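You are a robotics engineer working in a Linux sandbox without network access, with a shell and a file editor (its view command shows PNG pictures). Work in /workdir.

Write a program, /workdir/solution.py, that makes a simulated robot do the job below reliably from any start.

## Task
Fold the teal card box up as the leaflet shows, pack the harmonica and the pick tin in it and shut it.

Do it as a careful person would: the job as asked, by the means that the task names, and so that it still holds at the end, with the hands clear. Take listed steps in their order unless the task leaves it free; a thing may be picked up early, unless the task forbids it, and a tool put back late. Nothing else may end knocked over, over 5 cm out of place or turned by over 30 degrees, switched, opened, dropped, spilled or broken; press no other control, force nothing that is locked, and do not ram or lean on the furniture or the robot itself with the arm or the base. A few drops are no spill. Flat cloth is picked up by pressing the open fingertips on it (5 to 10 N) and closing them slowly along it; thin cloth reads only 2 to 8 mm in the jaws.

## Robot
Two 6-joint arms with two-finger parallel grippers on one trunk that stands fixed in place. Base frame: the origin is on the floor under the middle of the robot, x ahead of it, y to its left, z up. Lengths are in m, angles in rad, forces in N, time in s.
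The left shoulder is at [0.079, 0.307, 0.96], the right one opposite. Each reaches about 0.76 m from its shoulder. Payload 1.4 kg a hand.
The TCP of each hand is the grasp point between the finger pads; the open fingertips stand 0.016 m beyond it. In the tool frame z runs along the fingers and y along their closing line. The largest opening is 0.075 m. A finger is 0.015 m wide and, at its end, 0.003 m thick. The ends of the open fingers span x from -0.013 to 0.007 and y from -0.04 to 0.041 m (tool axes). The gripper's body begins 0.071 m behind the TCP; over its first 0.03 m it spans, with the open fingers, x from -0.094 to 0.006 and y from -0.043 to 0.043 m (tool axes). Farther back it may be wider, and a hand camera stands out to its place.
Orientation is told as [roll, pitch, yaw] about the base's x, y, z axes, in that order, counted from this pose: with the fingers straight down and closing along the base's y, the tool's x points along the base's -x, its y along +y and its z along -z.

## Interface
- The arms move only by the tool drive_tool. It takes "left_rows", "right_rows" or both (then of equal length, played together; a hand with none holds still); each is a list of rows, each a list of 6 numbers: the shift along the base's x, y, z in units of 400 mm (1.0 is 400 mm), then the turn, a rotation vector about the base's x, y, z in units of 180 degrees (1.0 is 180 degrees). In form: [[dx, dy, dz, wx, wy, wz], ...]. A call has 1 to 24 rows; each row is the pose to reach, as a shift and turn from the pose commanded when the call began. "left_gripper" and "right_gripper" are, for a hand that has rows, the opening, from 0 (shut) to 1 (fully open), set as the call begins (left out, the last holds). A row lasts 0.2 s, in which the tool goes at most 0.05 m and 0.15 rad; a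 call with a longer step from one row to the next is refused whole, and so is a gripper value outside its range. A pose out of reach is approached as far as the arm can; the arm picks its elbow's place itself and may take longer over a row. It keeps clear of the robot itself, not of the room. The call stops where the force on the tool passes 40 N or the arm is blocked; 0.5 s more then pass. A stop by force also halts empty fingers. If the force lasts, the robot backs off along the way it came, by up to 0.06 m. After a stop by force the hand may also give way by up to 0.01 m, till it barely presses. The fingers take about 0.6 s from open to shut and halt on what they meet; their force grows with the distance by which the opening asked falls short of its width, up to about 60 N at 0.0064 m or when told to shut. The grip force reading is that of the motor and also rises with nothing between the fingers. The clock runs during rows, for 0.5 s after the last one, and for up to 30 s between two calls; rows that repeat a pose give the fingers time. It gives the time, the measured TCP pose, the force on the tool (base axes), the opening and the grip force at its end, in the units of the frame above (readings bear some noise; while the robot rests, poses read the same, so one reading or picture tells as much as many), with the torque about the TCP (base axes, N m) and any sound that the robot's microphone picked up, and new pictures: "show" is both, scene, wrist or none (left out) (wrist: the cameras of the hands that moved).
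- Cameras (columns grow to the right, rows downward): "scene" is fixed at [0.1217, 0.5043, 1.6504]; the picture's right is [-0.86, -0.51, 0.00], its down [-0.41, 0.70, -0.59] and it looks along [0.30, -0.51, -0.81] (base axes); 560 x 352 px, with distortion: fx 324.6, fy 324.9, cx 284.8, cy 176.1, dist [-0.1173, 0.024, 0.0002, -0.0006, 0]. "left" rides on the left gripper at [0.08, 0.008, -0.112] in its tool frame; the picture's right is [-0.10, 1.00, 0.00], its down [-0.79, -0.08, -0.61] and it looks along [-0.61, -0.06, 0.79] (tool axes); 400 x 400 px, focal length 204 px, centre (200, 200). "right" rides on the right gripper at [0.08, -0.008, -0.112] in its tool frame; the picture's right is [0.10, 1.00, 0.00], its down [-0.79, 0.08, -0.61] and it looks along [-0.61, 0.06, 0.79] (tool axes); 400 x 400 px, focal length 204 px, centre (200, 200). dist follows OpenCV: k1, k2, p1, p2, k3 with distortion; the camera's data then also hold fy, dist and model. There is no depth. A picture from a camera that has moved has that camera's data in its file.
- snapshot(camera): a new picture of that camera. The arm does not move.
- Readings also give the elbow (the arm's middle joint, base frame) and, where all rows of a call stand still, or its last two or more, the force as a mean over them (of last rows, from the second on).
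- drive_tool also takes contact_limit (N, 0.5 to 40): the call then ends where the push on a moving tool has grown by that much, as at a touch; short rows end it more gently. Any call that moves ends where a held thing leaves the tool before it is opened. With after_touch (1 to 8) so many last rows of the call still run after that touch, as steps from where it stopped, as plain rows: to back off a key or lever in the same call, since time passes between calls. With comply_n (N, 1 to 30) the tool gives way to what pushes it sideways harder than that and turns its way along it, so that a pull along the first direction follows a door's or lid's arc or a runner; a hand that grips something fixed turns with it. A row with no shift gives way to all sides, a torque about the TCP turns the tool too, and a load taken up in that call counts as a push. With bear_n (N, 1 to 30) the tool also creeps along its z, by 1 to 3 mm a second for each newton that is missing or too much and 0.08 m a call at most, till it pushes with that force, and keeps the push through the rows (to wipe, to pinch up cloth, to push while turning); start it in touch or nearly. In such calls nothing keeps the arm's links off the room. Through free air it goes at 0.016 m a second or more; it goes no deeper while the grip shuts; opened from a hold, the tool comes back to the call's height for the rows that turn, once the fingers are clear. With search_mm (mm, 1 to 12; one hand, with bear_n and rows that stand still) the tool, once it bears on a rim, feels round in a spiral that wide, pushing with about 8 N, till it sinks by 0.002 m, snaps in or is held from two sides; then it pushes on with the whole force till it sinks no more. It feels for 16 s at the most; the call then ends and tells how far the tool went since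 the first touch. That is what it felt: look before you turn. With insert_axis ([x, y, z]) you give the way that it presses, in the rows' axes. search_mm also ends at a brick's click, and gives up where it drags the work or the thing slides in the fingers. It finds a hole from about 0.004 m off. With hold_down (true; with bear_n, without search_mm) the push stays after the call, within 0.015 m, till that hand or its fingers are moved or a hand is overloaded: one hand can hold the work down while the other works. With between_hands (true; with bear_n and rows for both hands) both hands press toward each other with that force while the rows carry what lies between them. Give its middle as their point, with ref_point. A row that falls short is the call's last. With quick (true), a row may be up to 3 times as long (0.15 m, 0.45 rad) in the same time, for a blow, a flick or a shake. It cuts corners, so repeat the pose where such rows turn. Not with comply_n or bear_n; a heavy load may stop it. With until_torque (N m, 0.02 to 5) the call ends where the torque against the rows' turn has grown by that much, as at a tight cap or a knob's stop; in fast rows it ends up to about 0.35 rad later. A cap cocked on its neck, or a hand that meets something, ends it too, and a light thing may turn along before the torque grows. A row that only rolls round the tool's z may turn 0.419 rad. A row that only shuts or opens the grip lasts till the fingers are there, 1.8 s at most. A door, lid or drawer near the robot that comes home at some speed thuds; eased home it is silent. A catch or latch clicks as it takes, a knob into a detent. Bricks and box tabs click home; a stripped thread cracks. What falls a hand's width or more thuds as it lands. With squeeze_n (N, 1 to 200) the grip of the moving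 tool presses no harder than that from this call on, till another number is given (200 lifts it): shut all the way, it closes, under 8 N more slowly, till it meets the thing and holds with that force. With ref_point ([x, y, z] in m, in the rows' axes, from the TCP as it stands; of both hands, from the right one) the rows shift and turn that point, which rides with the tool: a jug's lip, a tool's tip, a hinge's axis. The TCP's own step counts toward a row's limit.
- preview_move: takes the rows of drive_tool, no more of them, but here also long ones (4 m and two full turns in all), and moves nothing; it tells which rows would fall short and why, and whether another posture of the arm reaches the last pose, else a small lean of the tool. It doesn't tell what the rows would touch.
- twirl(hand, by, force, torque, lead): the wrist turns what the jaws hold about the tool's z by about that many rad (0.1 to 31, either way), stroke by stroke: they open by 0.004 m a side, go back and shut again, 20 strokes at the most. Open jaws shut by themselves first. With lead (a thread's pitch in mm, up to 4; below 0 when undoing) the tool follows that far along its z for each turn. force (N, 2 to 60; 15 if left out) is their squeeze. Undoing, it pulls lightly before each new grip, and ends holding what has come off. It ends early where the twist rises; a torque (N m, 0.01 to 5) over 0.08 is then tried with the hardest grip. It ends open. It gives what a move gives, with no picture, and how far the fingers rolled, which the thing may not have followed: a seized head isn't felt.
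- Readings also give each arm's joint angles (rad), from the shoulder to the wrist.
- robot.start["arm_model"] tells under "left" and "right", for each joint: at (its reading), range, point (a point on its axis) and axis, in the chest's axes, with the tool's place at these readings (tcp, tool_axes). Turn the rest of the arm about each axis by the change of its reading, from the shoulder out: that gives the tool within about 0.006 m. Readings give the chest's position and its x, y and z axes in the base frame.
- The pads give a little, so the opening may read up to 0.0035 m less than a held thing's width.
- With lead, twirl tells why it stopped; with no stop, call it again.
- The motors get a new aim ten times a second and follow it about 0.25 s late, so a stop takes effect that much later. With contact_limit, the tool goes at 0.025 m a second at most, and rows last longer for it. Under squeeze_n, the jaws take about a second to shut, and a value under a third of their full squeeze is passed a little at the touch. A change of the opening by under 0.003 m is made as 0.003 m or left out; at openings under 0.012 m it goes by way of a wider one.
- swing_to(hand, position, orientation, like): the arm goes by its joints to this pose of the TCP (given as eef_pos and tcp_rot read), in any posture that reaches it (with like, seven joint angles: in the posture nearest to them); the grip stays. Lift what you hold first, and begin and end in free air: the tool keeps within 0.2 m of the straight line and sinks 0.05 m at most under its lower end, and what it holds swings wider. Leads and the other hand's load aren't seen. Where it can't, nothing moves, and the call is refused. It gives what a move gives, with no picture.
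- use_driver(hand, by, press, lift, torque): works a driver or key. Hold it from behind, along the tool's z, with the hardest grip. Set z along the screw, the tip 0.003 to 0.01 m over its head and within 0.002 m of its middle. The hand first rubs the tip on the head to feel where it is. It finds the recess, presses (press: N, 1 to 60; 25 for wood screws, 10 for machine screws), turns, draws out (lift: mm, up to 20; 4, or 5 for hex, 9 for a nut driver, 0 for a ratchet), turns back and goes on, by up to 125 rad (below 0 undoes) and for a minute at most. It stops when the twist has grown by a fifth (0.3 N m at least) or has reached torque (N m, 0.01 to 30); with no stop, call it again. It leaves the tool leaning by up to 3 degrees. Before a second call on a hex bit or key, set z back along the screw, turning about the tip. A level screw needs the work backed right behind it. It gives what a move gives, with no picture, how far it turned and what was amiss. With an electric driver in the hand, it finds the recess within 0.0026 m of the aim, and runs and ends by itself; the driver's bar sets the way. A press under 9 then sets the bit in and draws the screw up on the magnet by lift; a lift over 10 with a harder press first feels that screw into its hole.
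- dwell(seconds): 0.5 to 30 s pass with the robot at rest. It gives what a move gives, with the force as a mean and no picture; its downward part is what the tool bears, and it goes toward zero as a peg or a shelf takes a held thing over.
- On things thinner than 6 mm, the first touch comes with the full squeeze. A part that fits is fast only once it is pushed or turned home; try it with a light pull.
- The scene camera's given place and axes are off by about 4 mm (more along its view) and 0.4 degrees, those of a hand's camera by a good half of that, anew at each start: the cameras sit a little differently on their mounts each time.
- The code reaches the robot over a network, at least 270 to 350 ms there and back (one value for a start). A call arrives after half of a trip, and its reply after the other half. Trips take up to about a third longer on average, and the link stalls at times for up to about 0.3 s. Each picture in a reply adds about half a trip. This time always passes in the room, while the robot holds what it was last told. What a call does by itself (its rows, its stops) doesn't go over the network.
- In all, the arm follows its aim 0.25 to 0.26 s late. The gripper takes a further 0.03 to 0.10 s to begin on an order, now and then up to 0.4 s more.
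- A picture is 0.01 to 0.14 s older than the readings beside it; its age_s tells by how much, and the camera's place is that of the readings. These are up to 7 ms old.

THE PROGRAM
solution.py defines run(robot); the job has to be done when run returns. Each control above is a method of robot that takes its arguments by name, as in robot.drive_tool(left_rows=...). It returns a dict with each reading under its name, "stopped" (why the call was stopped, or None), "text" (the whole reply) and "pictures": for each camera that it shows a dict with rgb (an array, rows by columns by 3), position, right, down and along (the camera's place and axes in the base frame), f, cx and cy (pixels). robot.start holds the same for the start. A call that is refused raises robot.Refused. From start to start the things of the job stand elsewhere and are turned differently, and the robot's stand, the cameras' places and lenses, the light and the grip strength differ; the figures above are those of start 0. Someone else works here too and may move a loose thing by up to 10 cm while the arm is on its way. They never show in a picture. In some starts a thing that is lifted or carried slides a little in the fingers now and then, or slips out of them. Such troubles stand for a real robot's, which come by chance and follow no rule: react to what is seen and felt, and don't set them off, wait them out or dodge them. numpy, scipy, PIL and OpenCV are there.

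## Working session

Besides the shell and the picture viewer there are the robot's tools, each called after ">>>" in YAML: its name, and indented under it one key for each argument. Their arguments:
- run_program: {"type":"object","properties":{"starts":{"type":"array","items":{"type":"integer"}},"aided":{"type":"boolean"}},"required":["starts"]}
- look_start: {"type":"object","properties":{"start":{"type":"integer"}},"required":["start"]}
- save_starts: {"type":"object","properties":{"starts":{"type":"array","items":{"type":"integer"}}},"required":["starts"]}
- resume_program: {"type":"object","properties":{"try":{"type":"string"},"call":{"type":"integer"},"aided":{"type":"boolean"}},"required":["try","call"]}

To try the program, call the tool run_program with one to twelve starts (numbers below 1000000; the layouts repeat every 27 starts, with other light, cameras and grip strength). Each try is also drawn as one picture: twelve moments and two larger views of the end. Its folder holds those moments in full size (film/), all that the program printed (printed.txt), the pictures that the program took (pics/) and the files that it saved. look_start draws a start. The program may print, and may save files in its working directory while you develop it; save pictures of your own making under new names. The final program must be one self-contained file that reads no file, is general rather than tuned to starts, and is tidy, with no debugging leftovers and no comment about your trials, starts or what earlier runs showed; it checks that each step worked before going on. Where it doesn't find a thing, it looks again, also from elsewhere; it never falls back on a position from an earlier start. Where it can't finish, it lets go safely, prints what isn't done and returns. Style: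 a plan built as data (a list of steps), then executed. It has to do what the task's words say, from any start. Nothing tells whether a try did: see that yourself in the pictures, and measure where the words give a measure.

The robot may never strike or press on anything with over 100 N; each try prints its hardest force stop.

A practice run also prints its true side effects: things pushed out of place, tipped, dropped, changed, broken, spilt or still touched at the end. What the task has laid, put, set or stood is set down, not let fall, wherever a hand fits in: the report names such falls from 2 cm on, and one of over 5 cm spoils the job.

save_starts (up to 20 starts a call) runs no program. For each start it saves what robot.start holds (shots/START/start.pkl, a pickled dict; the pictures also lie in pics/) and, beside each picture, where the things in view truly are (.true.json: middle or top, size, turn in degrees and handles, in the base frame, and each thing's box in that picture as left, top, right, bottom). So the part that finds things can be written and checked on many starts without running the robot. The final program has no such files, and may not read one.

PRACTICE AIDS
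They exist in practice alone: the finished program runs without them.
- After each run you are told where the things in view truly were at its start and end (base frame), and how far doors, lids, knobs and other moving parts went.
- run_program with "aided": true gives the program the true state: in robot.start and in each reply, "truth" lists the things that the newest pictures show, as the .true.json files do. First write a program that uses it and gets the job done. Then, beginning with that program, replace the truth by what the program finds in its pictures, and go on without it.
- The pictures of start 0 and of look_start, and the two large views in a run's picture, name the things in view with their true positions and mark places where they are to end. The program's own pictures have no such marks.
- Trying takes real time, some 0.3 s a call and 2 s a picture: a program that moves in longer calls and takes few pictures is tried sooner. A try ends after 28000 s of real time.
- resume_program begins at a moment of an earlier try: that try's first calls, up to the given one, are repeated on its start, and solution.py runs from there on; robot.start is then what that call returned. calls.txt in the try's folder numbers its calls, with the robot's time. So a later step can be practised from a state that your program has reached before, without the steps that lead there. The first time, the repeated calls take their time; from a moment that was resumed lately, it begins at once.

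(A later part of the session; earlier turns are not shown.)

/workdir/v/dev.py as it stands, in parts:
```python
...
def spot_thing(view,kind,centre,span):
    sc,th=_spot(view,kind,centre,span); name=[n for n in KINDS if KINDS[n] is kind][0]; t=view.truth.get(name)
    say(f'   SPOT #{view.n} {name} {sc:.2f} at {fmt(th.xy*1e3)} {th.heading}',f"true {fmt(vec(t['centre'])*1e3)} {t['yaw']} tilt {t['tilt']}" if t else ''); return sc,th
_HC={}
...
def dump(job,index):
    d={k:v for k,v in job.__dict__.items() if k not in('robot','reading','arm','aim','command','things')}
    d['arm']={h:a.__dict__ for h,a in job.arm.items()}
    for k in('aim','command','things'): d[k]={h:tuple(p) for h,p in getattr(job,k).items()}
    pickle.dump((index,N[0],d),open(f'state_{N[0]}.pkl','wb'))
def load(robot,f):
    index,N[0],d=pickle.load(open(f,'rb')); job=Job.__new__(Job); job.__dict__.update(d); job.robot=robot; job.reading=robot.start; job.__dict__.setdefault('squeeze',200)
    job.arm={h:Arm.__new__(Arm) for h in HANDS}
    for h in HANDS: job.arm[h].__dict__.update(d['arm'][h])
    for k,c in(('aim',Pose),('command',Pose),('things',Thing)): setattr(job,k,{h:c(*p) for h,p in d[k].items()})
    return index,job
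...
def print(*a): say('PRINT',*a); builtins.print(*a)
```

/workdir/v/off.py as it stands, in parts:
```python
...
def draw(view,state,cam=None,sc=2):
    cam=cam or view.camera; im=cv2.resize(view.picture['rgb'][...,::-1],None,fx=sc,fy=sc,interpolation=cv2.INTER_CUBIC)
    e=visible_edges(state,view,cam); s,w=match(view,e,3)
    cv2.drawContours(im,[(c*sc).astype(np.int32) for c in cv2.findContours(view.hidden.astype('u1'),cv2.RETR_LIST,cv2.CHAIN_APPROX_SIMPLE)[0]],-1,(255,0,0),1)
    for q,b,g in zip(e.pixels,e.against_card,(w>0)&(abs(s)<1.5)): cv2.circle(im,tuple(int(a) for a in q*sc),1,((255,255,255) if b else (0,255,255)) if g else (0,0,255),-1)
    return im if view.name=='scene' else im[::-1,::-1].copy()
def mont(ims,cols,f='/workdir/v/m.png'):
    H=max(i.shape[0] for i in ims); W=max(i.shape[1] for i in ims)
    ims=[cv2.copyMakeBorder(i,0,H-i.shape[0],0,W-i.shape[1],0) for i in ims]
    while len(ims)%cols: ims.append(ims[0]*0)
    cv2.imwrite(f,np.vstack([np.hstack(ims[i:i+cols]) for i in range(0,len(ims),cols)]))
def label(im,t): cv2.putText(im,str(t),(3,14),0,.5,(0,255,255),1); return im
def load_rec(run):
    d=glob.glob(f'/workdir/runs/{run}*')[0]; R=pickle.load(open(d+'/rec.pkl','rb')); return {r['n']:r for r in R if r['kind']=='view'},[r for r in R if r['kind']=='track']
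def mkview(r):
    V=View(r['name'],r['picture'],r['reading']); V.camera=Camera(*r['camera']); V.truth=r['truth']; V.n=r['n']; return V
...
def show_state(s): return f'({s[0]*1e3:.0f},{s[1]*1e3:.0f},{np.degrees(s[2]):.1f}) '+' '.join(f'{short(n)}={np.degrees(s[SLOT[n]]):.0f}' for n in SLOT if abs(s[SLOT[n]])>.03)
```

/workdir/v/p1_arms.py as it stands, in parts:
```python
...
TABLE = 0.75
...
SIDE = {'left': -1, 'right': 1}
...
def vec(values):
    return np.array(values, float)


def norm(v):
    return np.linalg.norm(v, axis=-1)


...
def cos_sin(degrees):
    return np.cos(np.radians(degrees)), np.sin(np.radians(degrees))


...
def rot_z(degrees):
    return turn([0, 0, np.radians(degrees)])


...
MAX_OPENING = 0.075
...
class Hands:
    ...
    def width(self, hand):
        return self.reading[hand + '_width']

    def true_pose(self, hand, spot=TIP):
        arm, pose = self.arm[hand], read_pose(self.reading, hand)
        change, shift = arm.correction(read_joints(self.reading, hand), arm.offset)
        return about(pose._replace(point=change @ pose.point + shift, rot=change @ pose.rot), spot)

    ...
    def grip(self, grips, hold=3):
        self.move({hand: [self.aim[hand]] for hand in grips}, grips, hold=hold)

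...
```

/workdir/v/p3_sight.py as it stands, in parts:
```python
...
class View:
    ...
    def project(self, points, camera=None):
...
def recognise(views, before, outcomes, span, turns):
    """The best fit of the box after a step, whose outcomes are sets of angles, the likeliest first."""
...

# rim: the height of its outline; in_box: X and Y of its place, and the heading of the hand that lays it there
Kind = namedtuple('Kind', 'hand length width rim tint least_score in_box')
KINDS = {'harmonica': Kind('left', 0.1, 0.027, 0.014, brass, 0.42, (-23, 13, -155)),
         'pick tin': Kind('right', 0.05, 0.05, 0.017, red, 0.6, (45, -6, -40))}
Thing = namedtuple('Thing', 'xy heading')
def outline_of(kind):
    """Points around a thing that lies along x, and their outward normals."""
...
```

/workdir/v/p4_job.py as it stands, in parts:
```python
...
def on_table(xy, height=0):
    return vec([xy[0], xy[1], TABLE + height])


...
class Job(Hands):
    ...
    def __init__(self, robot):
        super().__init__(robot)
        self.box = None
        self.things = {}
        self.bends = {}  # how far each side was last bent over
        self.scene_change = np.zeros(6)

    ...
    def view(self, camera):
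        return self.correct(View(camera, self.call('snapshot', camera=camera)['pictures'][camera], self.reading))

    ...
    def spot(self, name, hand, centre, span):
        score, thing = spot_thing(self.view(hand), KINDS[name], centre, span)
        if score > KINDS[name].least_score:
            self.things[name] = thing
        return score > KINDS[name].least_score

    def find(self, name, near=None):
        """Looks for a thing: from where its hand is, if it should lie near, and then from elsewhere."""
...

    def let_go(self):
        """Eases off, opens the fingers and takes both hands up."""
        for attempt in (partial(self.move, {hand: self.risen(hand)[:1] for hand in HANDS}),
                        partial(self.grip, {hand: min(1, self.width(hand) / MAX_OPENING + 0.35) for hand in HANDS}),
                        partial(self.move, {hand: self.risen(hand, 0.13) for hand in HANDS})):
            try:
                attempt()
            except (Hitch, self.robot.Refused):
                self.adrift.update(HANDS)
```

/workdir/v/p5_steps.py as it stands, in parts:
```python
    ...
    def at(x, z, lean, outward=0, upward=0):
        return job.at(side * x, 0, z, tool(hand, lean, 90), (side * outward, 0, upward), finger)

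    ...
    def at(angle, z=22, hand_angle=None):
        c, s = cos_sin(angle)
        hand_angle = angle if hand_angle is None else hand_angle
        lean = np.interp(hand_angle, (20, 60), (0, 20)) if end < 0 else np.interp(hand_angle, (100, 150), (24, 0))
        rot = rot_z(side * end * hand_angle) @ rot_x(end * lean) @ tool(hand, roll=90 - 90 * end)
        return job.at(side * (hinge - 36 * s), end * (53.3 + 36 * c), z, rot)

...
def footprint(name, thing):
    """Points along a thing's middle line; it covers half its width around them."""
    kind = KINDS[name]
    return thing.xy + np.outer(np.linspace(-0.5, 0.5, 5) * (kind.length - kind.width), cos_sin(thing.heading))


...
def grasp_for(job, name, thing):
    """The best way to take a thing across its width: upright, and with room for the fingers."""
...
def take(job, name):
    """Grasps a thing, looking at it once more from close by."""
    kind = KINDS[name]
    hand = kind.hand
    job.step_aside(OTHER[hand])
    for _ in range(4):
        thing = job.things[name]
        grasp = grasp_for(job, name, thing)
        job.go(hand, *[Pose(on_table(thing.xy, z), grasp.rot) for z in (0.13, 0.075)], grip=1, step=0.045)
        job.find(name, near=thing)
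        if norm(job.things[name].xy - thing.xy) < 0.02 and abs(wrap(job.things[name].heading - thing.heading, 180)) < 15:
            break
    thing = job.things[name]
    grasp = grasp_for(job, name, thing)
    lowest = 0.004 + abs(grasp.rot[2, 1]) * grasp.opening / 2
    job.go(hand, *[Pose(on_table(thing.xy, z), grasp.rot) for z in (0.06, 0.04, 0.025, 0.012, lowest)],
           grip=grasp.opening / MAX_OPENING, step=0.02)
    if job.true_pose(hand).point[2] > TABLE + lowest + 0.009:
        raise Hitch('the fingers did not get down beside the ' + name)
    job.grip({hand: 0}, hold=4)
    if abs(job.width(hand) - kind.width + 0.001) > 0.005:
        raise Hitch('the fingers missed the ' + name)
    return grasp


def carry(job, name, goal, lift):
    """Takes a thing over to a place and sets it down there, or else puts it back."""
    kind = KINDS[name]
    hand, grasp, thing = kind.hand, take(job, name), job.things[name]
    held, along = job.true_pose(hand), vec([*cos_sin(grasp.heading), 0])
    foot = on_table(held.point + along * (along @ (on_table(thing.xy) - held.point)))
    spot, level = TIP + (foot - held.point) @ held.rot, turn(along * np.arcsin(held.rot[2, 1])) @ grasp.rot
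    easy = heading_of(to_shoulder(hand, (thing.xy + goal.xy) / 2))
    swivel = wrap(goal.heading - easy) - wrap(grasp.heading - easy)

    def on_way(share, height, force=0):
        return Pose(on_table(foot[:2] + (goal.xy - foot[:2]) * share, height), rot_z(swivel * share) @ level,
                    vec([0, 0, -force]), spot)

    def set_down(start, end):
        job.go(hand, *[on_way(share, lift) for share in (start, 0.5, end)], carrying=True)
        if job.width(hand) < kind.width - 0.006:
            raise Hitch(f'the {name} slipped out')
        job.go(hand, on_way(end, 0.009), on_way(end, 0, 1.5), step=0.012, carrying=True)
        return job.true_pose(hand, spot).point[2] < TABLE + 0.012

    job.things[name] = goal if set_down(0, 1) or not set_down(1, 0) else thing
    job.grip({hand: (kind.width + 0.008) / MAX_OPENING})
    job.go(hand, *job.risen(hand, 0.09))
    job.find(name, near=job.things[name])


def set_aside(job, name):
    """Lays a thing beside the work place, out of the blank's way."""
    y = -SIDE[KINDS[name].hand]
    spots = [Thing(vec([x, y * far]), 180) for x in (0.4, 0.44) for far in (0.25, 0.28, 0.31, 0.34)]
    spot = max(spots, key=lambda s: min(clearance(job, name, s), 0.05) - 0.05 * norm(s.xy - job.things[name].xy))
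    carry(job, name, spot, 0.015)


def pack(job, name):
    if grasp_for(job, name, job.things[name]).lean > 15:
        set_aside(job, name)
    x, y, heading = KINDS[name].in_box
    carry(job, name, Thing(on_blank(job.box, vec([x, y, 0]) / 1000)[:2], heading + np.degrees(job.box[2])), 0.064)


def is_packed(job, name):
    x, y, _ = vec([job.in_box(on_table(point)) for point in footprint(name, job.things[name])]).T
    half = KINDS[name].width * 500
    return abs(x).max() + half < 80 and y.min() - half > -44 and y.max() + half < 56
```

View /workdir/v/m.png

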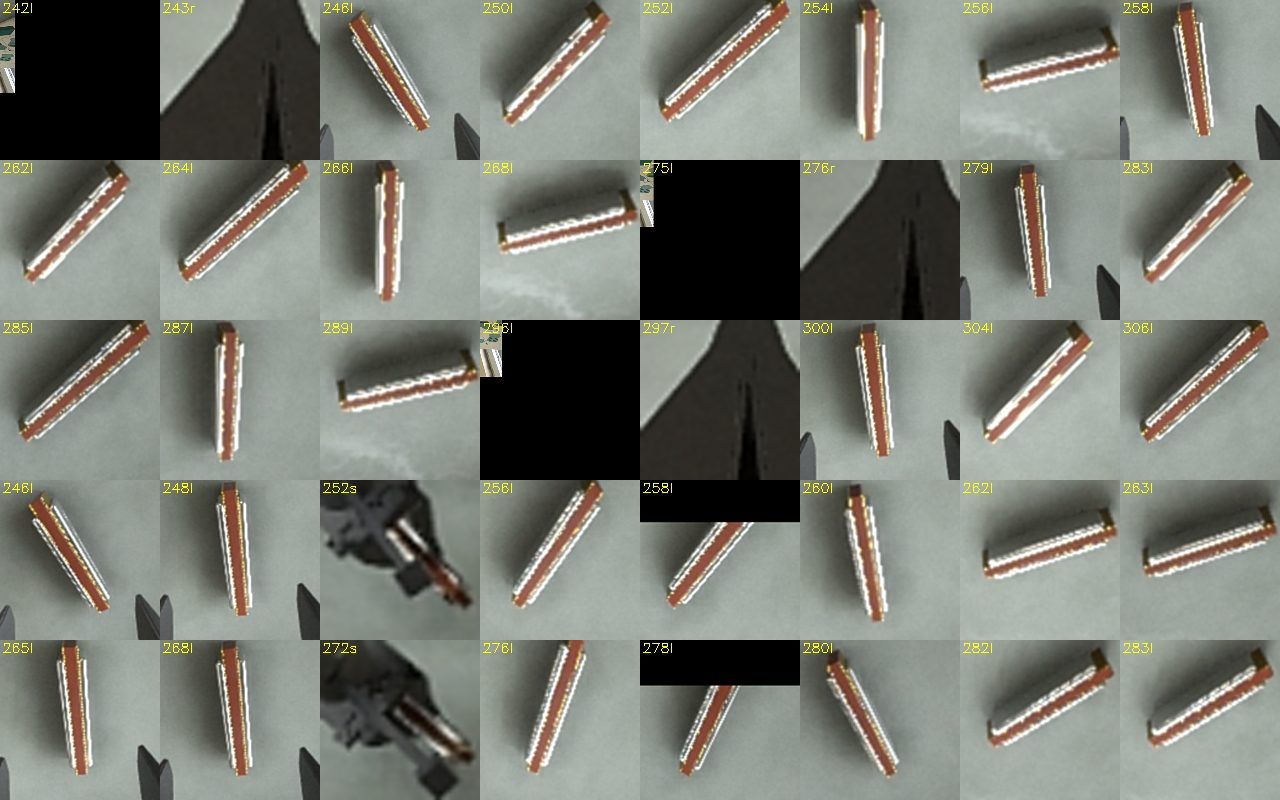

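```bash
cd /workdir; cat > v/t11.py <<'E'
exec(open('/workdir/v/off.py').read())
K=KINDS['harmonica']; E=K._replace(width=0.009,rim=0.027,tint=red)
res={'edge':[],'flat':[],'none':[]}
for d in sorted(glob.glob('/workdir/runs/08[69]*')+glob.glob('/workdir/runs/090*')+glob.glob('/workdir/runs/078*')):
    log=open(d+'/log.txt').read(); ns=set(map(int,re.findall(r'SPOT #(\d+)',log)))
    R=[r for r in pickle.load(open(d+'/rec.pkl','rb')) if r['kind']=='view' and r['name']!='scene' and (r['n'] in ns or d[14:17] in('089','090'))]
    for r in R[:40]:
        v=mkview(r); t=r['truth'].get('harmonica'); c=vec([.45,.2 if r['name']=='left' else -.2])
        a,b=[spot_thing(v,k,c,.28) for k in(K,E)]
        if t and (lambda p:(p>25).all() and (p<375).all() and v.hidden[int(p[1]),int(p[0])]==0)(v.project(vec(t['centre']))) and abs(vec(t['centre'][:2])-c).max()<.27:
            e=[norm(x[1].xy-t['centre'][:2])*1e3 for x in(a,b)]
            res['edge' if t['tilt']>45 else 'flat'].append((a[0],e[0],b[0],e[1],d[14:],r['n']))
        else: res['none'].append((a[0],0,b[0],0,d[14:],r['n']))
pickle.dump(res,open('/tmp/res.pkl','wb'))
f=lambda x:f'{x[0]:.2f}/{x[1]:.0f} {x[2]:.2f}/{x[3]:.0f} {x[4]}#{x[5]}'
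for k,L in res.items():
    print(k,len(L),'flat look',np.percentile([x[0] for x in L],[0,10,50,90,100]),'edge look',np.percentile([x[2] for x in L],[0,10,50,90,100]))
print('edge lowest',*map(f,sorted(res['edge'],key=lambda x:x[2])[:6]),sep='\n  '); print('edge err',np.percentile([x[3] for x in res['edge']],[0,50,90,100]))
print('flat highest edge score',*map(f,sorted(res['flat'],key=lambda x:-x[2])[:6]),sep='\n  ')
print('none highest',*map(f,sorted(res['none'],key=lambda x:-x[2])[:6]),sep='\n  ')
E
time python3 v/t11.py
```

```text
edge 47 flat look [0.223 0.253 0.315 0.493 0.544] edge look [0.75  0.909 1.046 1.18  1.202]
flat 75 flat look [0.336 0.415 0.566 0.718 0.787] edge look [0.322 0.398 0.526 0.661 0.802]
none 62 flat look [0.122 0.151 0.257 0.374 0.422] edge look [0.335 0.377 0.66  0.761 0.793]
edge lowest
  0.53/3 0.75/2 086_start35#289
  0.54/4 0.77/3 086_start35#310
  0.49/4 0.78/3 086_start35#256
  0.50/3 0.81/3 086_start35#268
  0.36/4 0.91/3 086_start35#304
  0.50/4 0.91/3 089_start35#263
edge err [ 1.414  5.148  8.593 10.44 ]
flat highest edge score
  0.54/4 0.80/298 078_start14#38
  0.76/10 0.75/194 086_start37#38
  0.53/9 0.69/282 090_start35#282
  0.54/9 0.68/142 078_start21#38
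  0.61/5 0.67/143 078_start2#52
  0.43/98 0.67/145 078_start9#256
none highest
  0.23/0 0.79/0 086_start33#44
  0.27/0 0.79/0 090_start35#325
  0.29/0 0.79/0 089_start35#340
  0.12/0 0.78/0 086_start39#44
  0.25/0 0.76/0 078_start21#42
  0.24/0 0.76/0 078_start4#42
real	8m22.732s
user	7m37.217s
sys	0m1.208s
```

```bash
cd /workdir; grep -h 'SPOT.*harmonica' runs/07[78]*/log.txt runs/086_start{28,30,32,33,37,38,39}/log.txt | awk '{print $4}' | sort | tr '\n' ' '; echo;  grep -h 'SPOT.*pick tin' runs/07[78]*/log.txt runs/086*/log.txt | awk '{print $5}' | sort | tr '\n' ' '; echo; python3 - <<'E'
import pickle
res=pickle.load(open('/tmp/res.pkl','rb'))
f=lambda x:f'{x[0]:.2f}/{x[1]:.0f} {x[2]:.2f}/{x[3]:.0f} {x[4]}#{x[5]}'
print(*map(f,sorted(res['flat'])[:14]),sep='\n')
E
grep -n 'SPOT.*harmonica 0.[34]' runs/07[78]*/log.txt runs/086_start{28,30,32,33,37,38,39}/log.txt | cut -c1-150
```

```text
0.34 0.37 0.45 0.47 0.49 0.49 0.50 0.51 0.52 0.53 0.53 0.53 0.53 0.53 0.53 0.54 0.54 0.54 0.54 0.54 0.54 0.55 0.55 0.55 0.56 0.56 0.56 0.57 0.57 0.57 0.58 0.58 0.58 0.59 0.59 0.61 0.61 0.63 0.63 0.63 0.64 0.65 0.66 0.66 0.66 0.67 0.68 0.69 0.69 0.69 0.69 0.69 0.70 0.71 0.71 0.72 0.72 0.73 0.73 0.73 0.74 0.74 0.76 0.76 0.78 0.79 0.79 
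0.81 0.88 0.96 0.97 0.99 0.99 1.00 1.01 1.01 1.02 1.02 1.02 1.03 1.04 1.04 1.04 1.04 1.04 1.04 1.04 1.04 1.05 1.05 1.05 1.05 1.05 1.05 1.05 1.05 1.06 1.06 1.06 1.07 1.08 1.08 1.08 1.08 1.08 1.09 1.09 1.09 1.09 1.09 1.10 1.13 1.21 1.21 1.23 1.24 1.24 1.25 1.26 1.26 1.26 1.27 1.27 1.28 1.29 1.30 1.30 
0.34/15 0.61/295 086_start33#38
0.37/11 0.57/180 086_start39#38
0.37/10 0.63/138 078_start4#255
0.39/99 0.58/182 078_start14#275
0.39/99 0.52/115 086_start28#263
0.39/95 0.59/93 086_start33#284
0.40/10 0.38/239 078_start21#307
0.41/100 0.61/145 078_start2#276
0.42/103 0.55/100 086_start39#259
0.43/87 0.47/40 078_start21#314
0.43/98 0.67/145 078_start9#256
0.43/92 0.54/96 086_start32#264
0.44/95 0.52/133 078_start24#267
0.45/6 0.50/176 086_start33#47
runs/078_start9/log.txt:28:   SPOT #38 harmonica 0.49 at 446,211 150 true 451,216,760 -29.0 tilt 0
runs/086_start28/log.txt:28:   SPOT #38 harmonica 0.49 at 513,273 173 true 522,278,760 -6.0 tilt 0
runs/086_start33/log.txt:28:   SPOT #38 harmonica 0.34 at 507,147 42 true 522,142,760 -154.0 tilt 0
runs/086_start33/log.txt:40:   SPOT #47 harmonica 0.45 at 518,137 27 true 522,142,760 -154.0 tilt 0
runs/086_start33/log.txt:47:   SPOT #54 harmonica 0.47 at 439,280 0 true 443,283,760 179.0 tilt 0
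runs/086_start39/log.txt:28:   SPOT #38 harmonica 0.37 at 528,278 141 true 532,288,760 143.0 tilt 0
```

```bash
cd /workdir; cat > v/t11.py <<'E'
exec(open('/workdir/v/off.py').read())
from multiprocessing import Pool
cv2.setNumThreads(1)
K=KINDS['harmonica']; E=K._replace(width=0.009,rim=0.027,tint=red)
def scan(view, kind, centre, span, grid, headings, ks):
    reach, rim = int(span / grid), int(0.065 / grid)
    cells = np.mgrid[-reach - rim:reach + rim + 1, -reach - rim:reach + rim + 1].transpose(1, 2, 0)
    pixels = view.project(np.dstack([centre + cells * grid, np.full(cells.shape[:2], TABLE + kind.rim)]))
    rgb = np.dstack([view.at(channel, pixels) for channel in view.rgb.transpose(2, 0, 1)]).astype('f4')
    rgb = cv2.GaussianBlur(rgb, (0, 0), 0.001 / grid)
    light = rgb.mean(-1) + 20
    maps = np.stack([np.log(light) / 0.3, np.clip(kind.tint(rgb) / light / 0.35, 0, 2)])
    best, size = {k:(-np.inf, None) for k in ks}, 2 * reach + 1
    for heading in headings:
        points, normals = [part @ rot_z(heading)[:2, :2].T for part in outline_of(kind)]
        sc = np.zeros((4,size, size), 'f4')
        for q,corners in enumerate(np.round((points[:, None] + normals[:, None] * [[-0.002], [0.003], [0.008]]) / grid).astype(int)):
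            inner, outer, beyond = [maps[:, i:i + size, j:j + size] for i, j in corners + rim]
            edge = 0.4 * np.minimum(abs(inner[0] - outer[0]), 1) + np.clip(inner[1] - outer[1], -1, 1)
            sc[q//16*2+(q%16>=10)] += np.nan_to_num(edge - 0.3 * np.minimum(abs(outer - beyond).sum(0), 1)) / len(points)
        tot=sc.sum(0); d=abs(sc[0]-sc[2])+abs(sc[1]-sc[3])
        for k in ks:
            score=tot-k*d
            if score.max() > best[k][0]:
                best[k] = score.max(), Thing(centre + (vec(np.unravel_index(score.argmax(), score.shape)) - reach) * grid, heading)
    return best
ks=(0,.4,.8)
def one(a):
    r,d=a; v=mkview(r); t=r['truth'].get('harmonica'); c=vec([.45,.2 if r['name']=='left' else -.2]); out={}
    seen=t and (lambda p:(p>25).all() and (p<375).all() and v.hidden[int(p[1]),int(p[0])]==0)(v.project(vec(t['centre']))) and abs(vec(t['centre'][:2])-c).max()<.27
    for name,kind in(('flat',K),('edge',E)):
        for k,(s,th) in scan(v,kind,c,.28,.002,range(0,180,5),ks).items():
            s,th=scan(v,kind,th.xy,.005,.0005,th.heading+np.arange(-4,5),[k])[k]
            out[name,k]=(float(s),norm(th.xy-t['centre'][:2])*1e3 if t else 999,tuple(th.xy))
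    return ('none' if not seen else 'edge' if t['tilt']>45 else 'flat'),f"{d[14:]}#{r['n']}{r['name'][0]}",out
jobs=[]
for d in sorted(glob.glob('/workdir/runs/08[69]*')+glob.glob('/workdir/runs/090*')+glob.glob('/workdir/runs/078*')):
    log=open(d+'/log.txt').read(); ns=set(map(int,re.findall(r'SPOT #(\d+)',log)))
    jobs+=[(r,d) for r in pickle.load(open(d+'/rec.pkl','rb')) if r['kind']=='view' and r['name']!='scene' and (r['n'] in ns or d[14:17] in('089','090'))][:40]
with Pool(2) as p: res=p.map(one,jobs,4)
pickle.dump(res,open('/tmp/res.pkl','wb'))
E
cat > v/t12.py <<'E'
import pickle,numpy as np
np.set_printoptions(precision=2,suppress=True)
res=pickle.load(open('/tmp/res.pkl','rb'))
for key in res[0][2]:
    good=[o[key][0] for c,n,o in res if c==key[0] and o[key][1]<20]; wrong=sorted([(round(o[key][0],2),n,c) for c,n,o in res if o[key][1]>30],reverse=True)
    other=[o[key][0] for c,n,o in res if c not in(key[0],'none') and o[key][1]<30]
    print(key,'hits',len(good),'of',sum(c==key[0] for c,n,o in res),np.percentile(good,[0,5,20,50,100]),'other pose',np.percentile(other or [0],[50,90,100]),'wrong',wrong[:4],np.percentile([w[0] for w in wrong],[50,90]))
E
export OMP_NUM_THREADS=1; time python3 v/t11.py; python3 v/t12.py
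```

```text
('flat', 0) hits 66 of 75 [0.34 0.41 0.53 0.58 0.79] other pose [0.36 0.5  0.54] wrong [(0.44, '078_start24#267r', 'flat'), (0.43, '086_start32#264r', 'flat'), (0.43, '078_start9#256r', 'flat'), (0.43, '078_start21#314r', 'flat')] [0.27 0.4 ]
('flat', 0.4) hits 65 of 75 [0.27 0.34 0.48 0.56 0.76] other pose [0.3  0.45 0.5 ] wrong [(0.3, '078_start24#267r', 'flat'), (0.29, '078_start4#255r', 'flat'), (0.29, '078_start21#314r', 'flat'), (0.29, '078_start21#307r', 'flat')] [0.22 0.27]
('flat', 0.8) hits 62 of 75 [0.2  0.3  0.46 0.55 0.73] other pose [0.21 0.41 0.46] wrong [(0.26, '089_start35#298l', 'none'), (0.25, '090_start35#259l', 'none'), (0.25, '086_start35#52r', 'none'), (0.25, '078_start21#305r', 'none')] [0.17 0.23]
('edge', 0) hits 47 of 47 [0.75 0.79 0.97 1.05 1.2 ] other pose [0.37 0.4  0.41] wrong [(0.8, '078_start14#38l', 'flat'), (0.79, '090_start35#325r', 'none'), (0.79, '089_start35#340r', 'none'), (0.79, '086_start33#44r', 'none')] [0.59 0.75]
('edge', 0.4) hits 47 of 47 [0.71 0.75 0.94 1.03 1.18] other pose [0.3  0.34 0.35] wrong [(0.76, '078_start14#38l', 'flat'), (0.71, '086_start37#38l', 'flat'), (0.68, '086_start35#42r', 'none'), (0.67, '090_start35#305r', 'none')] [0.48 0.64]
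('edge', 0.8) hits 47 of 47 [0.69 0.74 0.92 1.01 1.16] other pose [0.27 0.31 0.4 ] wrong [(0.75, '078_start14#38l', 'flat'), (0.69, '078_start21#42r', 'none'), (0.67, '086_start37#38l', 'flat'), (0.65, '086_start39#44r', 'none')] [0.45 0.61]
real	5m27.403s
user	8m49.558s
sys	0m4.498s
```

```bash
cd /workdir; cat > v/t13.py <<'E'
exec(open('/workdir/v/off.py').read())
res=pickle.load(open('/tmp/res.pkl','rb')); key=('edge',.4)
W=sorted([(o[key],n) for c,n,o in res if o[key][1]>30],reverse=True); ims=[]
for (s,e,xy),n in W[:40]:
    run,k=n[:-1].split('#'); 
    if len(ims)<16:
        v=mkview(load_rec(run)[0][int(k)]); p=v.project(on_table(xy,.027)).astype(int); im=cv2.copyMakeBorder(v.picture['rgb'][...,::-1].astype('u1'),80,80,80,80,0)[p[1]:p[1]+160,p[0]:p[0]+160].copy(); cv2.circle(im,(80,80),3,(0,255,0)); ims.append(label(im,f'{s:.2f}'))
    print(f'{s:.2f}({xy[0]:.2f},{xy[1]:.2f})',end=' ')
mont(ims,8)
E
python3 v/t13.py
```

```text
0.76(0.67,0.36) 0.71(0.63,0.29) 0.68(0.64,-0.38) 0.67(0.63,-0.42) 0.66(0.64,-0.38) 0.66(0.65,-0.48) 0.66(0.73,-0.41) 0.66(0.64,-0.38) 0.66(0.64,-0.43) 0.65(0.63,-0.39) 0.65(0.55,-0.43) 0.64(0.63,-0.46) 0.64(0.61,-0.47) 0.64(0.70,-0.47) 0.63(0.53,-0.44) 0.63(0.63,-0.38) 0.63(0.63,-0.39) 0.63(0.66,-0.47) 0.63(0.62,-0.34) 0.63(0.73,-0.41) 0.62(0.63,-0.38) 0.62(0.64,-0.37) 0.62(0.63,-0.43) 0.61(0.55,0.33) 0.61(0.54,-0.38) 0.60(0.66,-0.48) 0.60(0.65,0.40) 0.60(0.67,-0.32) 0.60(0.53,-0.43) 0.59(0.55,-0.43) 0.59(0.65,0.45) 0.59(0.64,0.45) 0.57(0.65,0.40) 0.57(0.64,0.45) 0.57(0.65,0.45) 0.57(0.65,0.45) 0.56(0.67,-0.46) 0.56(0.60,0.29) 0.55(0.61,-0.42) 0.54(0.65,0.45) 
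```

View /workdir/v/m.png

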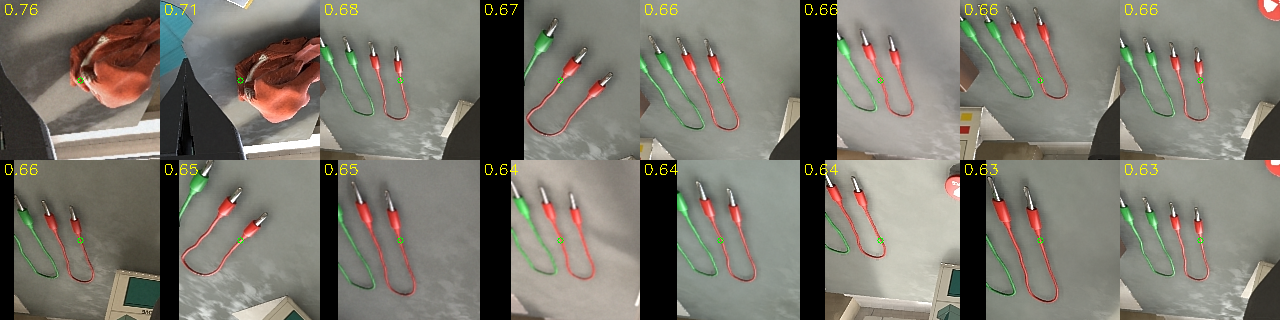

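```bash
cd /workdir; python3 - <<'E'
p='v/p3_sight.py'; s=open(p).read()
a=s.index("# rim: the height of its outline")
s=s[:a]+'''# rim: the height of the outline, within which the tint shows
Look = namedtuple('Look', 'length width rim tint least_score')
# in_box: X and Y of its place, and the heading of the hand that lays it there; looks: lying flat, then on edge
Kind = namedtuple('Kind', 'hand length width least_width in_box looks')
KINDS = {'harmonica': Kind('left', 0.1, 0.027, 0.016, (-23, 13, -155),
                           [Look(0.1, 0.027, 0.014, brass, 0.37), Look(0.1, 0.009, 0.027, red, 0.68)]),
         'pick tin': Kind('right', 0.05, 0.05, 0.044, (45, -6, -40), [Look(0.05, 0.05, 0.017, red, 0.55)])}
Thing = namedtuple('Thing', 'xy heading')


def half_outline(look):
    """Points halfway around a thing that lies along x, and their outward normals, in stretches."""
    if look.length == look.width:
        normals = vec(cos_sin(np.arange(0, 180, 12))).T
        return [(part * look.width / 2, part) for part in (normals[:8], normals[8:])]
    return [(vec([(x * look.length, look.width / 2) for x in np.linspace(-0.45, 0.45, 10)]), vec([(0, 1)] * 10)),
            (vec([(look.length / 2, y * look.width) for y in np.linspace(-0.35, 0.35, 6)]), vec([(1, 0)] * 6))]


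def scan_for(view, look, centre, span, grid, headings):
    """The place near a centre where an outline shows best, and alike on opposite sides, and how well it does."""
    reach, rim = int(span / grid), int(0.065 / grid)
    cells = np.mgrid[-reach - rim:reach + rim + 1, -reach - rim:reach + rim + 1].transpose(1, 2, 0)
    pixels = view.project(np.dstack([centre + cells * grid, np.full(cells.shape[:2], TABLE + look.rim)]))
    rgb = np.dstack([view.at(channel, pixels) for channel in view.rgb.transpose(2, 0, 1)]).astype('f4')
    rgb = cv2.GaussianBlur(rgb, (0, 0), 0.001 / grid)
    light = rgb.mean(-1) + 20
    maps = np.stack([np.log(light) / 0.3, np.clip(look.tint(rgb) / light / 0.35, 0, 2)])
    best, size, stretches = (-np.inf, None), 2 * reach + 1, half_outline(look)

    def shown(points, normals, heading):
        probes = (points[:, None] + normals[:, None] * [[-0.002], [0.003], [0.008]]) @ rot_z(heading)[:2, :2].T
        total = 0
        for corners in np.round(probes / grid).astype(int) + rim:
            inner, outer, beyond = [maps[:, i:i + size, j:j + size] for i, j in corners]
            edge = 0.4 * np.minimum(abs(inner[0] - outer[0]), 1) + np.clip(inner[1] - outer[1], -1, 1)
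            total += np.nan_to_num(edge - 0.3 * np.minimum(abs(outer - beyond).sum(0), 1))
        return total / sum(2 * len(points) for points, _ in stretches)

    for heading in headings:
        pairs = [(shown(*stretch, heading), shown(*stretch, heading + 180)) for stretch in stretches]
        score = sum(one + other - 0.4 * abs(one - other) for one, other in pairs)
        if score.max() > best[0]:
            shift = (vec(np.unravel_index(score.argmax(), score.shape)) - reach) * grid
            best = score.max(), Thing(centre + shift, heading)
    return best


def spot_thing(view, look, centre, span):
    is_long = look.length > look.width
    _, rough = scan_for(view, look, centre, span, 0.002, range(0, 180, 5) if is_long else [0])
    return scan_for(view, look, rough.xy, 0.005, 0.0005, rough.heading + np.arange(-4, 5) if is_long else [0])
'''
open(p,'w').write(s)
p='v/p4_job.py'; s=open(p).read()
s=s.replace('''        score, thing = spot_thing(self.view(hand), KINDS[name], centre, span)
        if score > KINDS[name].least_score:
            self.things[name] = thing
        return score > KINDS[name].least_score
''','''        view, looks = self.view(hand), KINDS[name].looks
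        for look in looks if name in self.handled else looks[:1]:
            score, thing = spot_thing(view, look, centre, span)
            if score > look.least_score:
                self.things[name] = thing
                return True
        return False
''')
s=s.replace("        self.things = {}\n","        self.things = {}\n        self.handled = set()  # things that may have rolled over in slipping\n")
open(p,'w').write(s)
p='v/p5_steps.py'; s=open(p).read()
s=s.replace('''    if abs(job.width(hand) - kind.width + 0.001) > 0.005:''','''    job.handled.add(name)
    if not kind.least_width < job.width(hand) < kind.width + 0.004:''')
s=s.replace('''    held, along = job.true_pose(hand), vec([*cos_sin(grasp.heading), 0])''','''    held, width, along = job.true_pose(hand), job.width(hand), vec([*cos_sin(grasp.heading), 0])''')
s=s.replace("if job.width(hand) < kind.width - 0.006:","if job.width(hand) < kind.least_width:")
s=s.replace("job.grip({hand: (kind.width + 0.008) / MAX_OPENING})","job.grip({hand: (width + 0.009) / MAX_OPENING})")
s=s.replace('''    kind = KINDS[name]
    hand, grasp, thing = kind.hand''','''    kind = KINDS[name]
    hand, grasp, thing = kind.hand''')
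s=s.replace('''    y = -SIDE[KINDS[name].hand]
    spots =''','''    y, thing = -SIDE[KINDS[name].hand], job.whereabouts(name)
    spots =''').replace("norm(s.xy - job.things[name].xy))","norm(s.xy - thing.xy))")
s=s.replace("    if grasp_for(job, name, job.things[name]).lean > 15:","    if grasp_for(job, name, job.whereabouts(name)).lean > 15:")
s=s.replace('''def is_packed(job, name):
''','''def is_packed(job, name):
    if name not in job.things:
        return False
''')
open(p,'w').write(s)
p='v/p4_job.py'; s=open(p).read()
s=s.replace('''    def let_go(self):''','''    def whereabouts(self, name):
        if name not in self.things:
            self.find(name)
        return self.things[name]

    def let_go(self):''')
open(p,'w').write(s)
s=open('v/dev.py').read()
s=s.replace("name=[n for n in KINDS if KINDS[n] is kind][0]","name=[n for n in KINDS if kind in KINDS[n].looks][0]").replace("f'   SPOT #{view.n} {name} {sc:.2f}","f'   SPOT #{view.n} {name}{\"/edge\"*(kind.rim>.02)} {sc:.2f}")
s=s.replace("job.__dict__.setdefault('squeeze',200)","job.__dict__.setdefault('handled',set(KINDS))")
open('v/dev.py','w').write(s)
E
cat > v/t11.py <<'E'
exec(open('/workdir/v/off.py').read())
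K=KINDS['pick tin'].looks[0]; good=[]; bad=[]
for d in sorted(glob.glob('/workdir/runs/08[69]*')+glob.glob('/workdir/runs/090*')+glob.glob('/workdir/runs/078*')):
    log=open(d+'/log.txt').read(); ns=set(map(int,re.findall(r'SPOT #(\d+)',log)))
    for r in [r for r in pickle.load(open(d+'/rec.pkl','rb')) if r['kind']=='view' and r['name']!='scene' and (r['n'] in ns or d[14:17] in('089','090'))][:40]:
        v=mkview(r); t=r['truth'].get('pick tin'); s,th=spot_thing(v,K,vec([.45,.2 if r['name']=='left' else -.2]),.28)
        (good if t and norm(th.xy-t['centre'][:2])<.025 else bad).append(round(float(s),2))
print(sorted(good)[:20],len(good),sorted(bad)[-12:])
E
python3 v/t11.py; v/mk "resume='auto'"
```

```text
[0.73, 0.74, 0.86, 0.87, 0.94, 0.95, 0.95, 0.96, 0.99, 1.0, 1.0, 1.0, 1.0, 1.0, 1.01, 1.01, 1.01, 1.02, 1.02, 1.02] 69 [0.4, 0.4, 0.41, 0.41, 0.42, 0.43, 0.43, 0.44, 0.46, 0.46, 0.47, 0.49]
```

>>> resume_program:
  try: "086_start35"
  call: 243
  aided: true

```text
start 35: the program ran to its end; ended at 748 s after 129 calls; force stops 1, the hardest at 40 N; side effects: none; picture: runs/097_start35/film.png
truly, at the start (base frame, m): teal card box middle [0.469, 0.039, 0.751], turned -118.0 degrees; harmonica middle [0.46, 0.296, 0.76], turned 103.0 degrees; teal card box inside top [0.471, 0.038, 0.753], turned -118.0 degrees; pick tin middle [0.468, -0.205, 0.759], turned -104.0 degrees; teal card box inner wall middle [0.352, 0.102, 0.751], turned to -0.0 degrees (shut 90.0, open 0.0); teal card box left front ear middle [0.449, 0.175, 0.751], turned to -0.0 degrees (shut 90.0, open 0.0); teal card box wall top middle [0.375, 0.09, 0.751], turned to -0.0 degrees (shut 90.0, open 0.0); teal card box front wall middle [0.399, 0.077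, 0.751], turned to -0.0 degrees (shut 90.0, open 0.0); teal card box left side middle [0.522, 0.136, 0.751], turned to -0.0 degrees (shut 90.0, open 0.0); teal card box right front ear middle [0.344, -0.019, 0.751], turned to -0.0 degrees (shut 90.0, open 0.0); teal card box left back ear middle [0.592, 0.097, 0.751], turned to 0.0 degrees (shut 90.0, open 0.0); teal card box right side middle [0.417, -0.058, 0.751], turned to -0.0 degrees (shut 90.0, open 0.0); teal card box back wall middle [0.54, 0.001, 0.751], turned to -0.0 degrees (shut 90.0, open 0.0); red plug middle [0.612, -0.433, 0.757], turned 90.0 degrees; teal card box right back ear middle [0.487, -0.096, 0.751], turned to 0.0 degrees (shut 90.0, open 0.0); green plug middle [0.612, -0.474, 0.757], turned 90.0 degrees
truly, at the end (base frame, m): teal card box middle [0.429, -0.387, 0.751], turned 8.0 degrees; harmonica middle [0.404, -0.363, 0.767], turned -144.0 degrees; pick tin middle [0.472, -0.377, 0.762], turned 27.0 degrees; teal card box lid flap middle [0.401, -0.194, 0.829], turned to -65.9 degrees (shut 90.0, open 0.0); teal card box lid middle [0.409, -0.252, 0.809], turned to 0.6 degrees (shut 90.0, open 0.0); teal card box left lid wing middle [0.33, -0.271, 0.824], turned to 93.1 degrees (shut 90.0, open 0.0); teal card box right lid wing middle [0.491, -0.248, 0.824], turned to 90.2 degrees (shut 90.0, open 0.0); teal card box back wall middle [0.418, -0.312, 0.765], turned to 35.2 degrees (shut 90.0, open 0.0); teal card box left back ear middle [0.361, -0.341, 0.775], turned to 85.4 degrees (shut 90.0, open 0.0); teal card box right back ear middle [0.48, -0.324, 0.775], turned to 85.6 degrees (shut 90.0, open 0.0); teal card box left side middle [0.343, -0.4, 0.775], turned to 89.0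 degrees (shut 90.0, open 0.0); teal card box wall top middle [0.437, -0.44, 0.799], turned to 86.0 degrees (shut 90.0, open 0.0); teal card box inner wall middle [0.436, -0.437, 0.776], turned to 93.1 degrees (shut 90.0, open 0.0); red plug middle [0.612, -0.391, 0.757], turned 90.0 degrees; red plug middle [0.612, -0.433, 0.757], turned 90.0 degrees; green plug middle [0.612, -0.474, 0.757], turned 90.0 degrees
truly, parts that move: teal card box inner wall turns from 90 (shut) to 0 (open) degrees: -0 at the start, -0 to 110.6 on the way, 93.1 at the end; teal card box left front ear turns from 90 (shut) to 0 (open) degrees: -0 at the start, -11 to 146.5 on the way, 89.6 at the end; teal card box wall top turns from 90 (shut) to 0 (open) degrees: -0 at the start, -0 to 96.6 on the way, 86 at the end; teal card box front wall turns from 90 (shut) to 0 (open) degrees: -0 at the start, -0 to 92.5 on the way, 89.4 at the end; teal card box left side turns from 90 (shut) to 0 (open) degrees: -0 at the start, -0.1 to 139.8 on the way, 89 at the end; teal card box right front ear turns from 90 (shut) to 0 (open) degrees: -0 at the start, -24.3 to 149 on the way, 89.6 at the end; teal card box left back ear turns from 90 (shut) to 0 (open) degrees: 0 at the start, -11 to 150.7 on the way, 85.4 at the end; teal card box right side turns from 90 (shut) to 0 (open) degrees: -0 at the start, -0 to 144.9 on the way, 90.1 at the end
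FAILED shut the lid
```

```bash
cd /workdir; v/L 097 'SPOT|==|PRINT|TRUE|SIGHT|Trace|Error' 150
```

```text
##### /workdir/runs/097_start35
== [243] pack the harmonica (real 0s)
   SPOT #246 harmonica 0.21 at 470,321 130 true 459,307,764 129.0 tilt 90
   SPOT #246 harmonica/edge 1.15 at 459,314 129 true 459,307,764 129.0 tilt 90
   SPOT #248 harmonica 0.15 at 458,316 119 true 459,307,764 129.0 tilt 90
   SPOT #248 harmonica/edge 1.11 at 458,313 129 true 459,307,764 129.0 tilt 90
   SPOT #255 harmonica 0.31 at 383,75 2 true 375,20,767 116.0 tilt 90
   SPOT #255 harmonica/edge 0.89 at 375,23 117 true 375,20,767 116.0 tilt 90
   TRUE (363,-1,-90.0) rs=89 ls=89 rfe=90 lfe=90 rbe=84 lbe=86 fw=89 wt=87 iw=92 bw=20 rlw=93 llw=93  
== [258] pack the pick tin (real 30s)
   SPOT #261 pick tin 1.07 at 441,-278 0 true 445,-279,759 -117.0 tilt 0
   SPOT #268 pick tin 1.31 at 353,-39 0 true 354,-45,762 -69.0 tilt 0
   TRUE (363,-1,-90.0) rs=89 ls=89 rfe=90 lfe=90 rbe=84 lbe=86 fw=89 wt=87 iw=92 rlw=93 llw=93  
== [271] turn the box (real 76s)
   TRUE (385,-23,-1.0) rs=89 rfe=90 lfe=90 rbe=84 fw=89 wt=86 iw=93 bw=20 rlw=93 llw=93  
== [282] shut the lid (real 117s)
   SIGHT 2,6,3
   TRUE (399,-158,2.0) ls=89 lfe=90 rbe=84 lbe=85 fw=89 wt=86 iw=93 bw=25 rlw=93 llw=93  
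   TRUE (399,-158,2.0) ls=89 lfe=90 rbe=84 lbe=85 fw=89 wt=86 iw=93 bw=25 rlw=93 llw=93  
== [312] shut the lid (real 218s)
   SIGHT 6,7,4
   TRUE (419,-275,7.0) rs=89 ls=89 rbe=83 lbe=85 fw=89 wt=86 iw=93 bw=25 rlw=93 llw=93  
   TRUE (419,-275,7.0) ls=89 lfe=90 rbe=83 lbe=85 fw=89 wt=86 iw=93 bw=25 rlw=93 llw=93  
== [339] shut the lid (real 301s)
   SIGHT 7,5,5
   TRUE (429,-387,8.0) rs=90 ls=89 rfe=90 rbe=86 lbe=85 fw=89 wt=86 iw=93 bw=35 lf=-66 rlw=90 llw=93  
   TRUE (429,-387,8.0) rs=90 ls=89 lfe=90 rbe=86 lbe=85 fw=89 wt=86 iw=93 bw=35 lf=-66 rlw=90 llw=93  
PRINT FAILED shut the lid
```

```bash
cd /workdir; sed -n '/== \[212\]/,/== \[243\]/p' runs/086_start35/log.txt | grep -E 'TRUE|err|==|PRINT' | cut -c1-170; grep -E 'err' runs/097_start35/log.txt; grep -h 'err (' runs/086*/log.txt runs/07[78]*/log.txt | grep -E '[a-z]+[-+](1[0-9]|[2-9][0-9])' | sort | uniq | cut -c1-120 | head -40; cat > v/t14.py <<'E'
exec(open('/workdir/v/off.py').read())
V,T=load_rec(sys.argv[1]); t=[t for t in T if int(sys.argv[2]) in t['ns']][0]
views=[mkview(V[n]) for n in t['ns']]; r=recognise(views,t['prior'],t['loose'],*t['args'][0]); print(show_state(r.state),r.merit,r.share,r.doubtful)
mont([draw(v,r.state,c,2)[100:700] for v,c in zip(views,r.cameras)],2)
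E
python3 v/t14.py 086_start35 231
```

```text
== [212] fold the lid flap (real 704s)
   TRUE (363,-1,-90.0) rs=89 ls=89 lfe=90 rbe=84 lbe=86 fw=89 wt=87 iw=92 bw=20 rlw=93 llw=93  
   err (-3.0,4.6,1.0) [2.0s] share 0.90
== [231] pack the harmonica (real 775s)
PRINT pack the harmonica: stopped in row 5 (left hand): the held thing left the tool; the commanded pose is now the measured one
   TRUE (363,-1,-90.0) rs=89 ls=89 lfe=90 rbe=84 lbe=86 fw=89 wt=87 iw=92 bw=20 rlw=93 llw=93  
   err (-3.6,5.5,1.2) [0.5s] share 0.89
== [243] pack the harmonica (real 805s)
   err (-3.1,6.0,1.3) [0.5s] share 0.89
   err (-3.8,4.5,1.0) [3.5s] share 0.97
   err (-1.4,6.8,0.3) lf+3 [0.8s] share 0.92
   err (-15.4,141.8,-2.7) bw-6 lf+3 [2.1s] share 0.34
   err (-0.7,6.2,0.6) rlw+3 [5.3s] share 0.94
   err (-20.7,123.2,-4.4) rbe+4 rlw+3 [2.2s] share 0.43
   err (-0.4,4.6,0.3) rlw+3 [3.7s] share 0.95
   err (-10.4,116.6,-0.7) bw-9 lf+69 rlw+6 [1.6s] share 0.24
   err (0.3,4.0,1.0) llw+4 [3.9s] share 0.95
   err (-1.2,-0.9,-0.1) lfe+3 lbe+4 wt+10 iw-10 [2.7s] share 0.91
   err (-1.4,4.3,0.2) wt+9 iw-11 [4.0s] share 0.99
   err (-1.6,-1.9,-0.2) rfe-10 rbe+3 lbe+6 wt-59 iw-14 [5.3s] share 0.85
   err (-1.8,-1.0,-1.0) rfe-4 rbe+3 lbe+6 wt-59 iw-102 [10.4s] share 0.90
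   err (-1.8,-2.0,-0.8) rfe-10 rbe+3 lbe+5 wt-60 iw-101 [7.3s] share 0.86
   err (-10.0,0.0,-0.2) rfe-8 rbe+4 wt-67 iw-90 [2.2s] share 0.82
   err (-10.2,-0.0,0.1) lfe+4 lbe+4 wt-10 iw+8 [4.0s] share 0.97
   err (-10.2,1.5,-0.1) rfe-8 rbe+3 wt-67 iw-91 [3.1s] share 0.83
   err (-10.4,-0.4,-0.2) rs+4 lfe-3 wt-54 iw+15 l-5 [1.9s] share 0.90
   err (-10.5,-0.1,-0.3) rfe-8 rbe+4 wt-66 iw-92 [16.0s] share 0.86
   err (-10.9,2.3,-0.2) rfe-8 lfe-9 rbe+3 lbe+3 fw+16 [8.8s] share 0.82
   err (-11.0,1.6,0.0) rs+3 lfe-5 wt-58 iw+14 [6.2s] share 0.88
   err (-2.3,-1.8,-0.1) rfe-9 lfe-8 rbe+3 lbe+6 wt-56 iw-103 [22.2s] share 0.90
   err (-2.5,-1.4,-0.0) rfe-9 rbe+4 lbe+5 wt-56 iw-104 [20.5s] share 0.90
   err (-3.8,-3.0,-1.2) lbe+5 wt+10 iw-10 [3.8s] share 0.96
   err (-3.8,-3.3,-0.5) lfe+3 lbe+5 fw-3 wt+19 iw+43 [2.0s] share 0.85
   err (-4.2,-3.3,-0.6) lfe+3 lbe+4 wt-15 iw+12 [1.5s] share 0.87
   err (-4.2,-3.9,-1.2) rbe+3 lbe+4 wt+6 iw-13 [3.7s] share 0.92
   err (-4.4,-4.4,-0.7) rbe+4 lbe+4 fw-3 wt-49 iw-22 [8.4s] share 0.81
   err (-4.6,-4.4,-0.9) rbe+3 lbe+6 wt-53 iw-108 [18.3s] share 0.84
   err (-4.6,-4.4,-1.3) rbe+3 lbe+5 wt-54 iw-108 [8.6s] share 0.84
   err (-4.9,-4.6,-0.9) rbe+3 lbe+5 fw-3 wt-48 iw-12 [16.0s] share 0.81
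   err (-7.6,-4.7,-0.2) lbe+4 wt+13 iw-12 [4.3s] share 0.99
   err (-8.7,-1.2,-0.5) llw+23 [1.6s] share 0.90
   err (-9.0,-7.2,-0.8) rbe-4 lbe-7 lf-26 [2.8s] share 0.91
   err (0.3,-2.0,-0.7) wt+9 iw-9 rlw+23 [1.3s] share 0.95
   err (10.9,-1.2,-0.6) lbe+3 wt+10 iw-11 [1.5s] share 0.96
   err (2.2,1.4,0.1) rfe-8 rbe+5 wt+9 iw-10 [4.6s] share 0.87
   err (2.4,2.6,-0.1) lbe+3 fw+3 wt-13 iw+10 [1.4s] share 0.95
   err (2.5,4.9,-0.1) rs+5 rfe-3 fw+6 wt+10 iw-10 llw+4 [4.1s] share 0.87
   err (3.0,4.6,0.1) rs+4 rfe-4 wt+8 iw-11 llw+3 [0.8s] share 0.88
   err (4.5,4.3,0.1) wt-13 iw+11 [1.7s] share 0.93
   err (4.7,3.1,0.2) wt+18 iw-20 [1.7s] share 0.91
   err (4.8,2.6,0.3) rfe-7 lfe-10 fw-3 wt+11 iw-12 [2.1s] share 0.87
   err (4.8,3.2,0.4) rfe-6 lfe-10 wt+10 iw-11 [2.0s] share 0.88
   err (4.9,3.9,0.6) rfe-6 lfe-10 fw-3 wt+11 iw-11 [2.0s] share 0.87
   err (5.6,2.1,0.6) rfe-5 lfe-10 lbe-3 wt+9 iw-10 [0.9s] share 0.86
   err (5.6,3.0,0.5) rfe-7 lfe-10 wt+12 iw-12 [2.4s] share 0.88
   err (6.0,4.9,0.5) wt+10 iw-10 [0.7s] share 0.88
   err (7.5,1.0,-0.1) rfe-12 rbe+3 lbe+4 wt+7 iw-8 lf+4 [6.1s] share 0.86
(360,4,-89.0) rs=89 ls=89 rfe=90 lfe=90 rbe=86 lbe=87 fw=89 wt=87 iw=92 bw=19 lf=53 rlw=92 llw=93 883.65 0.8975265017667845 []
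```

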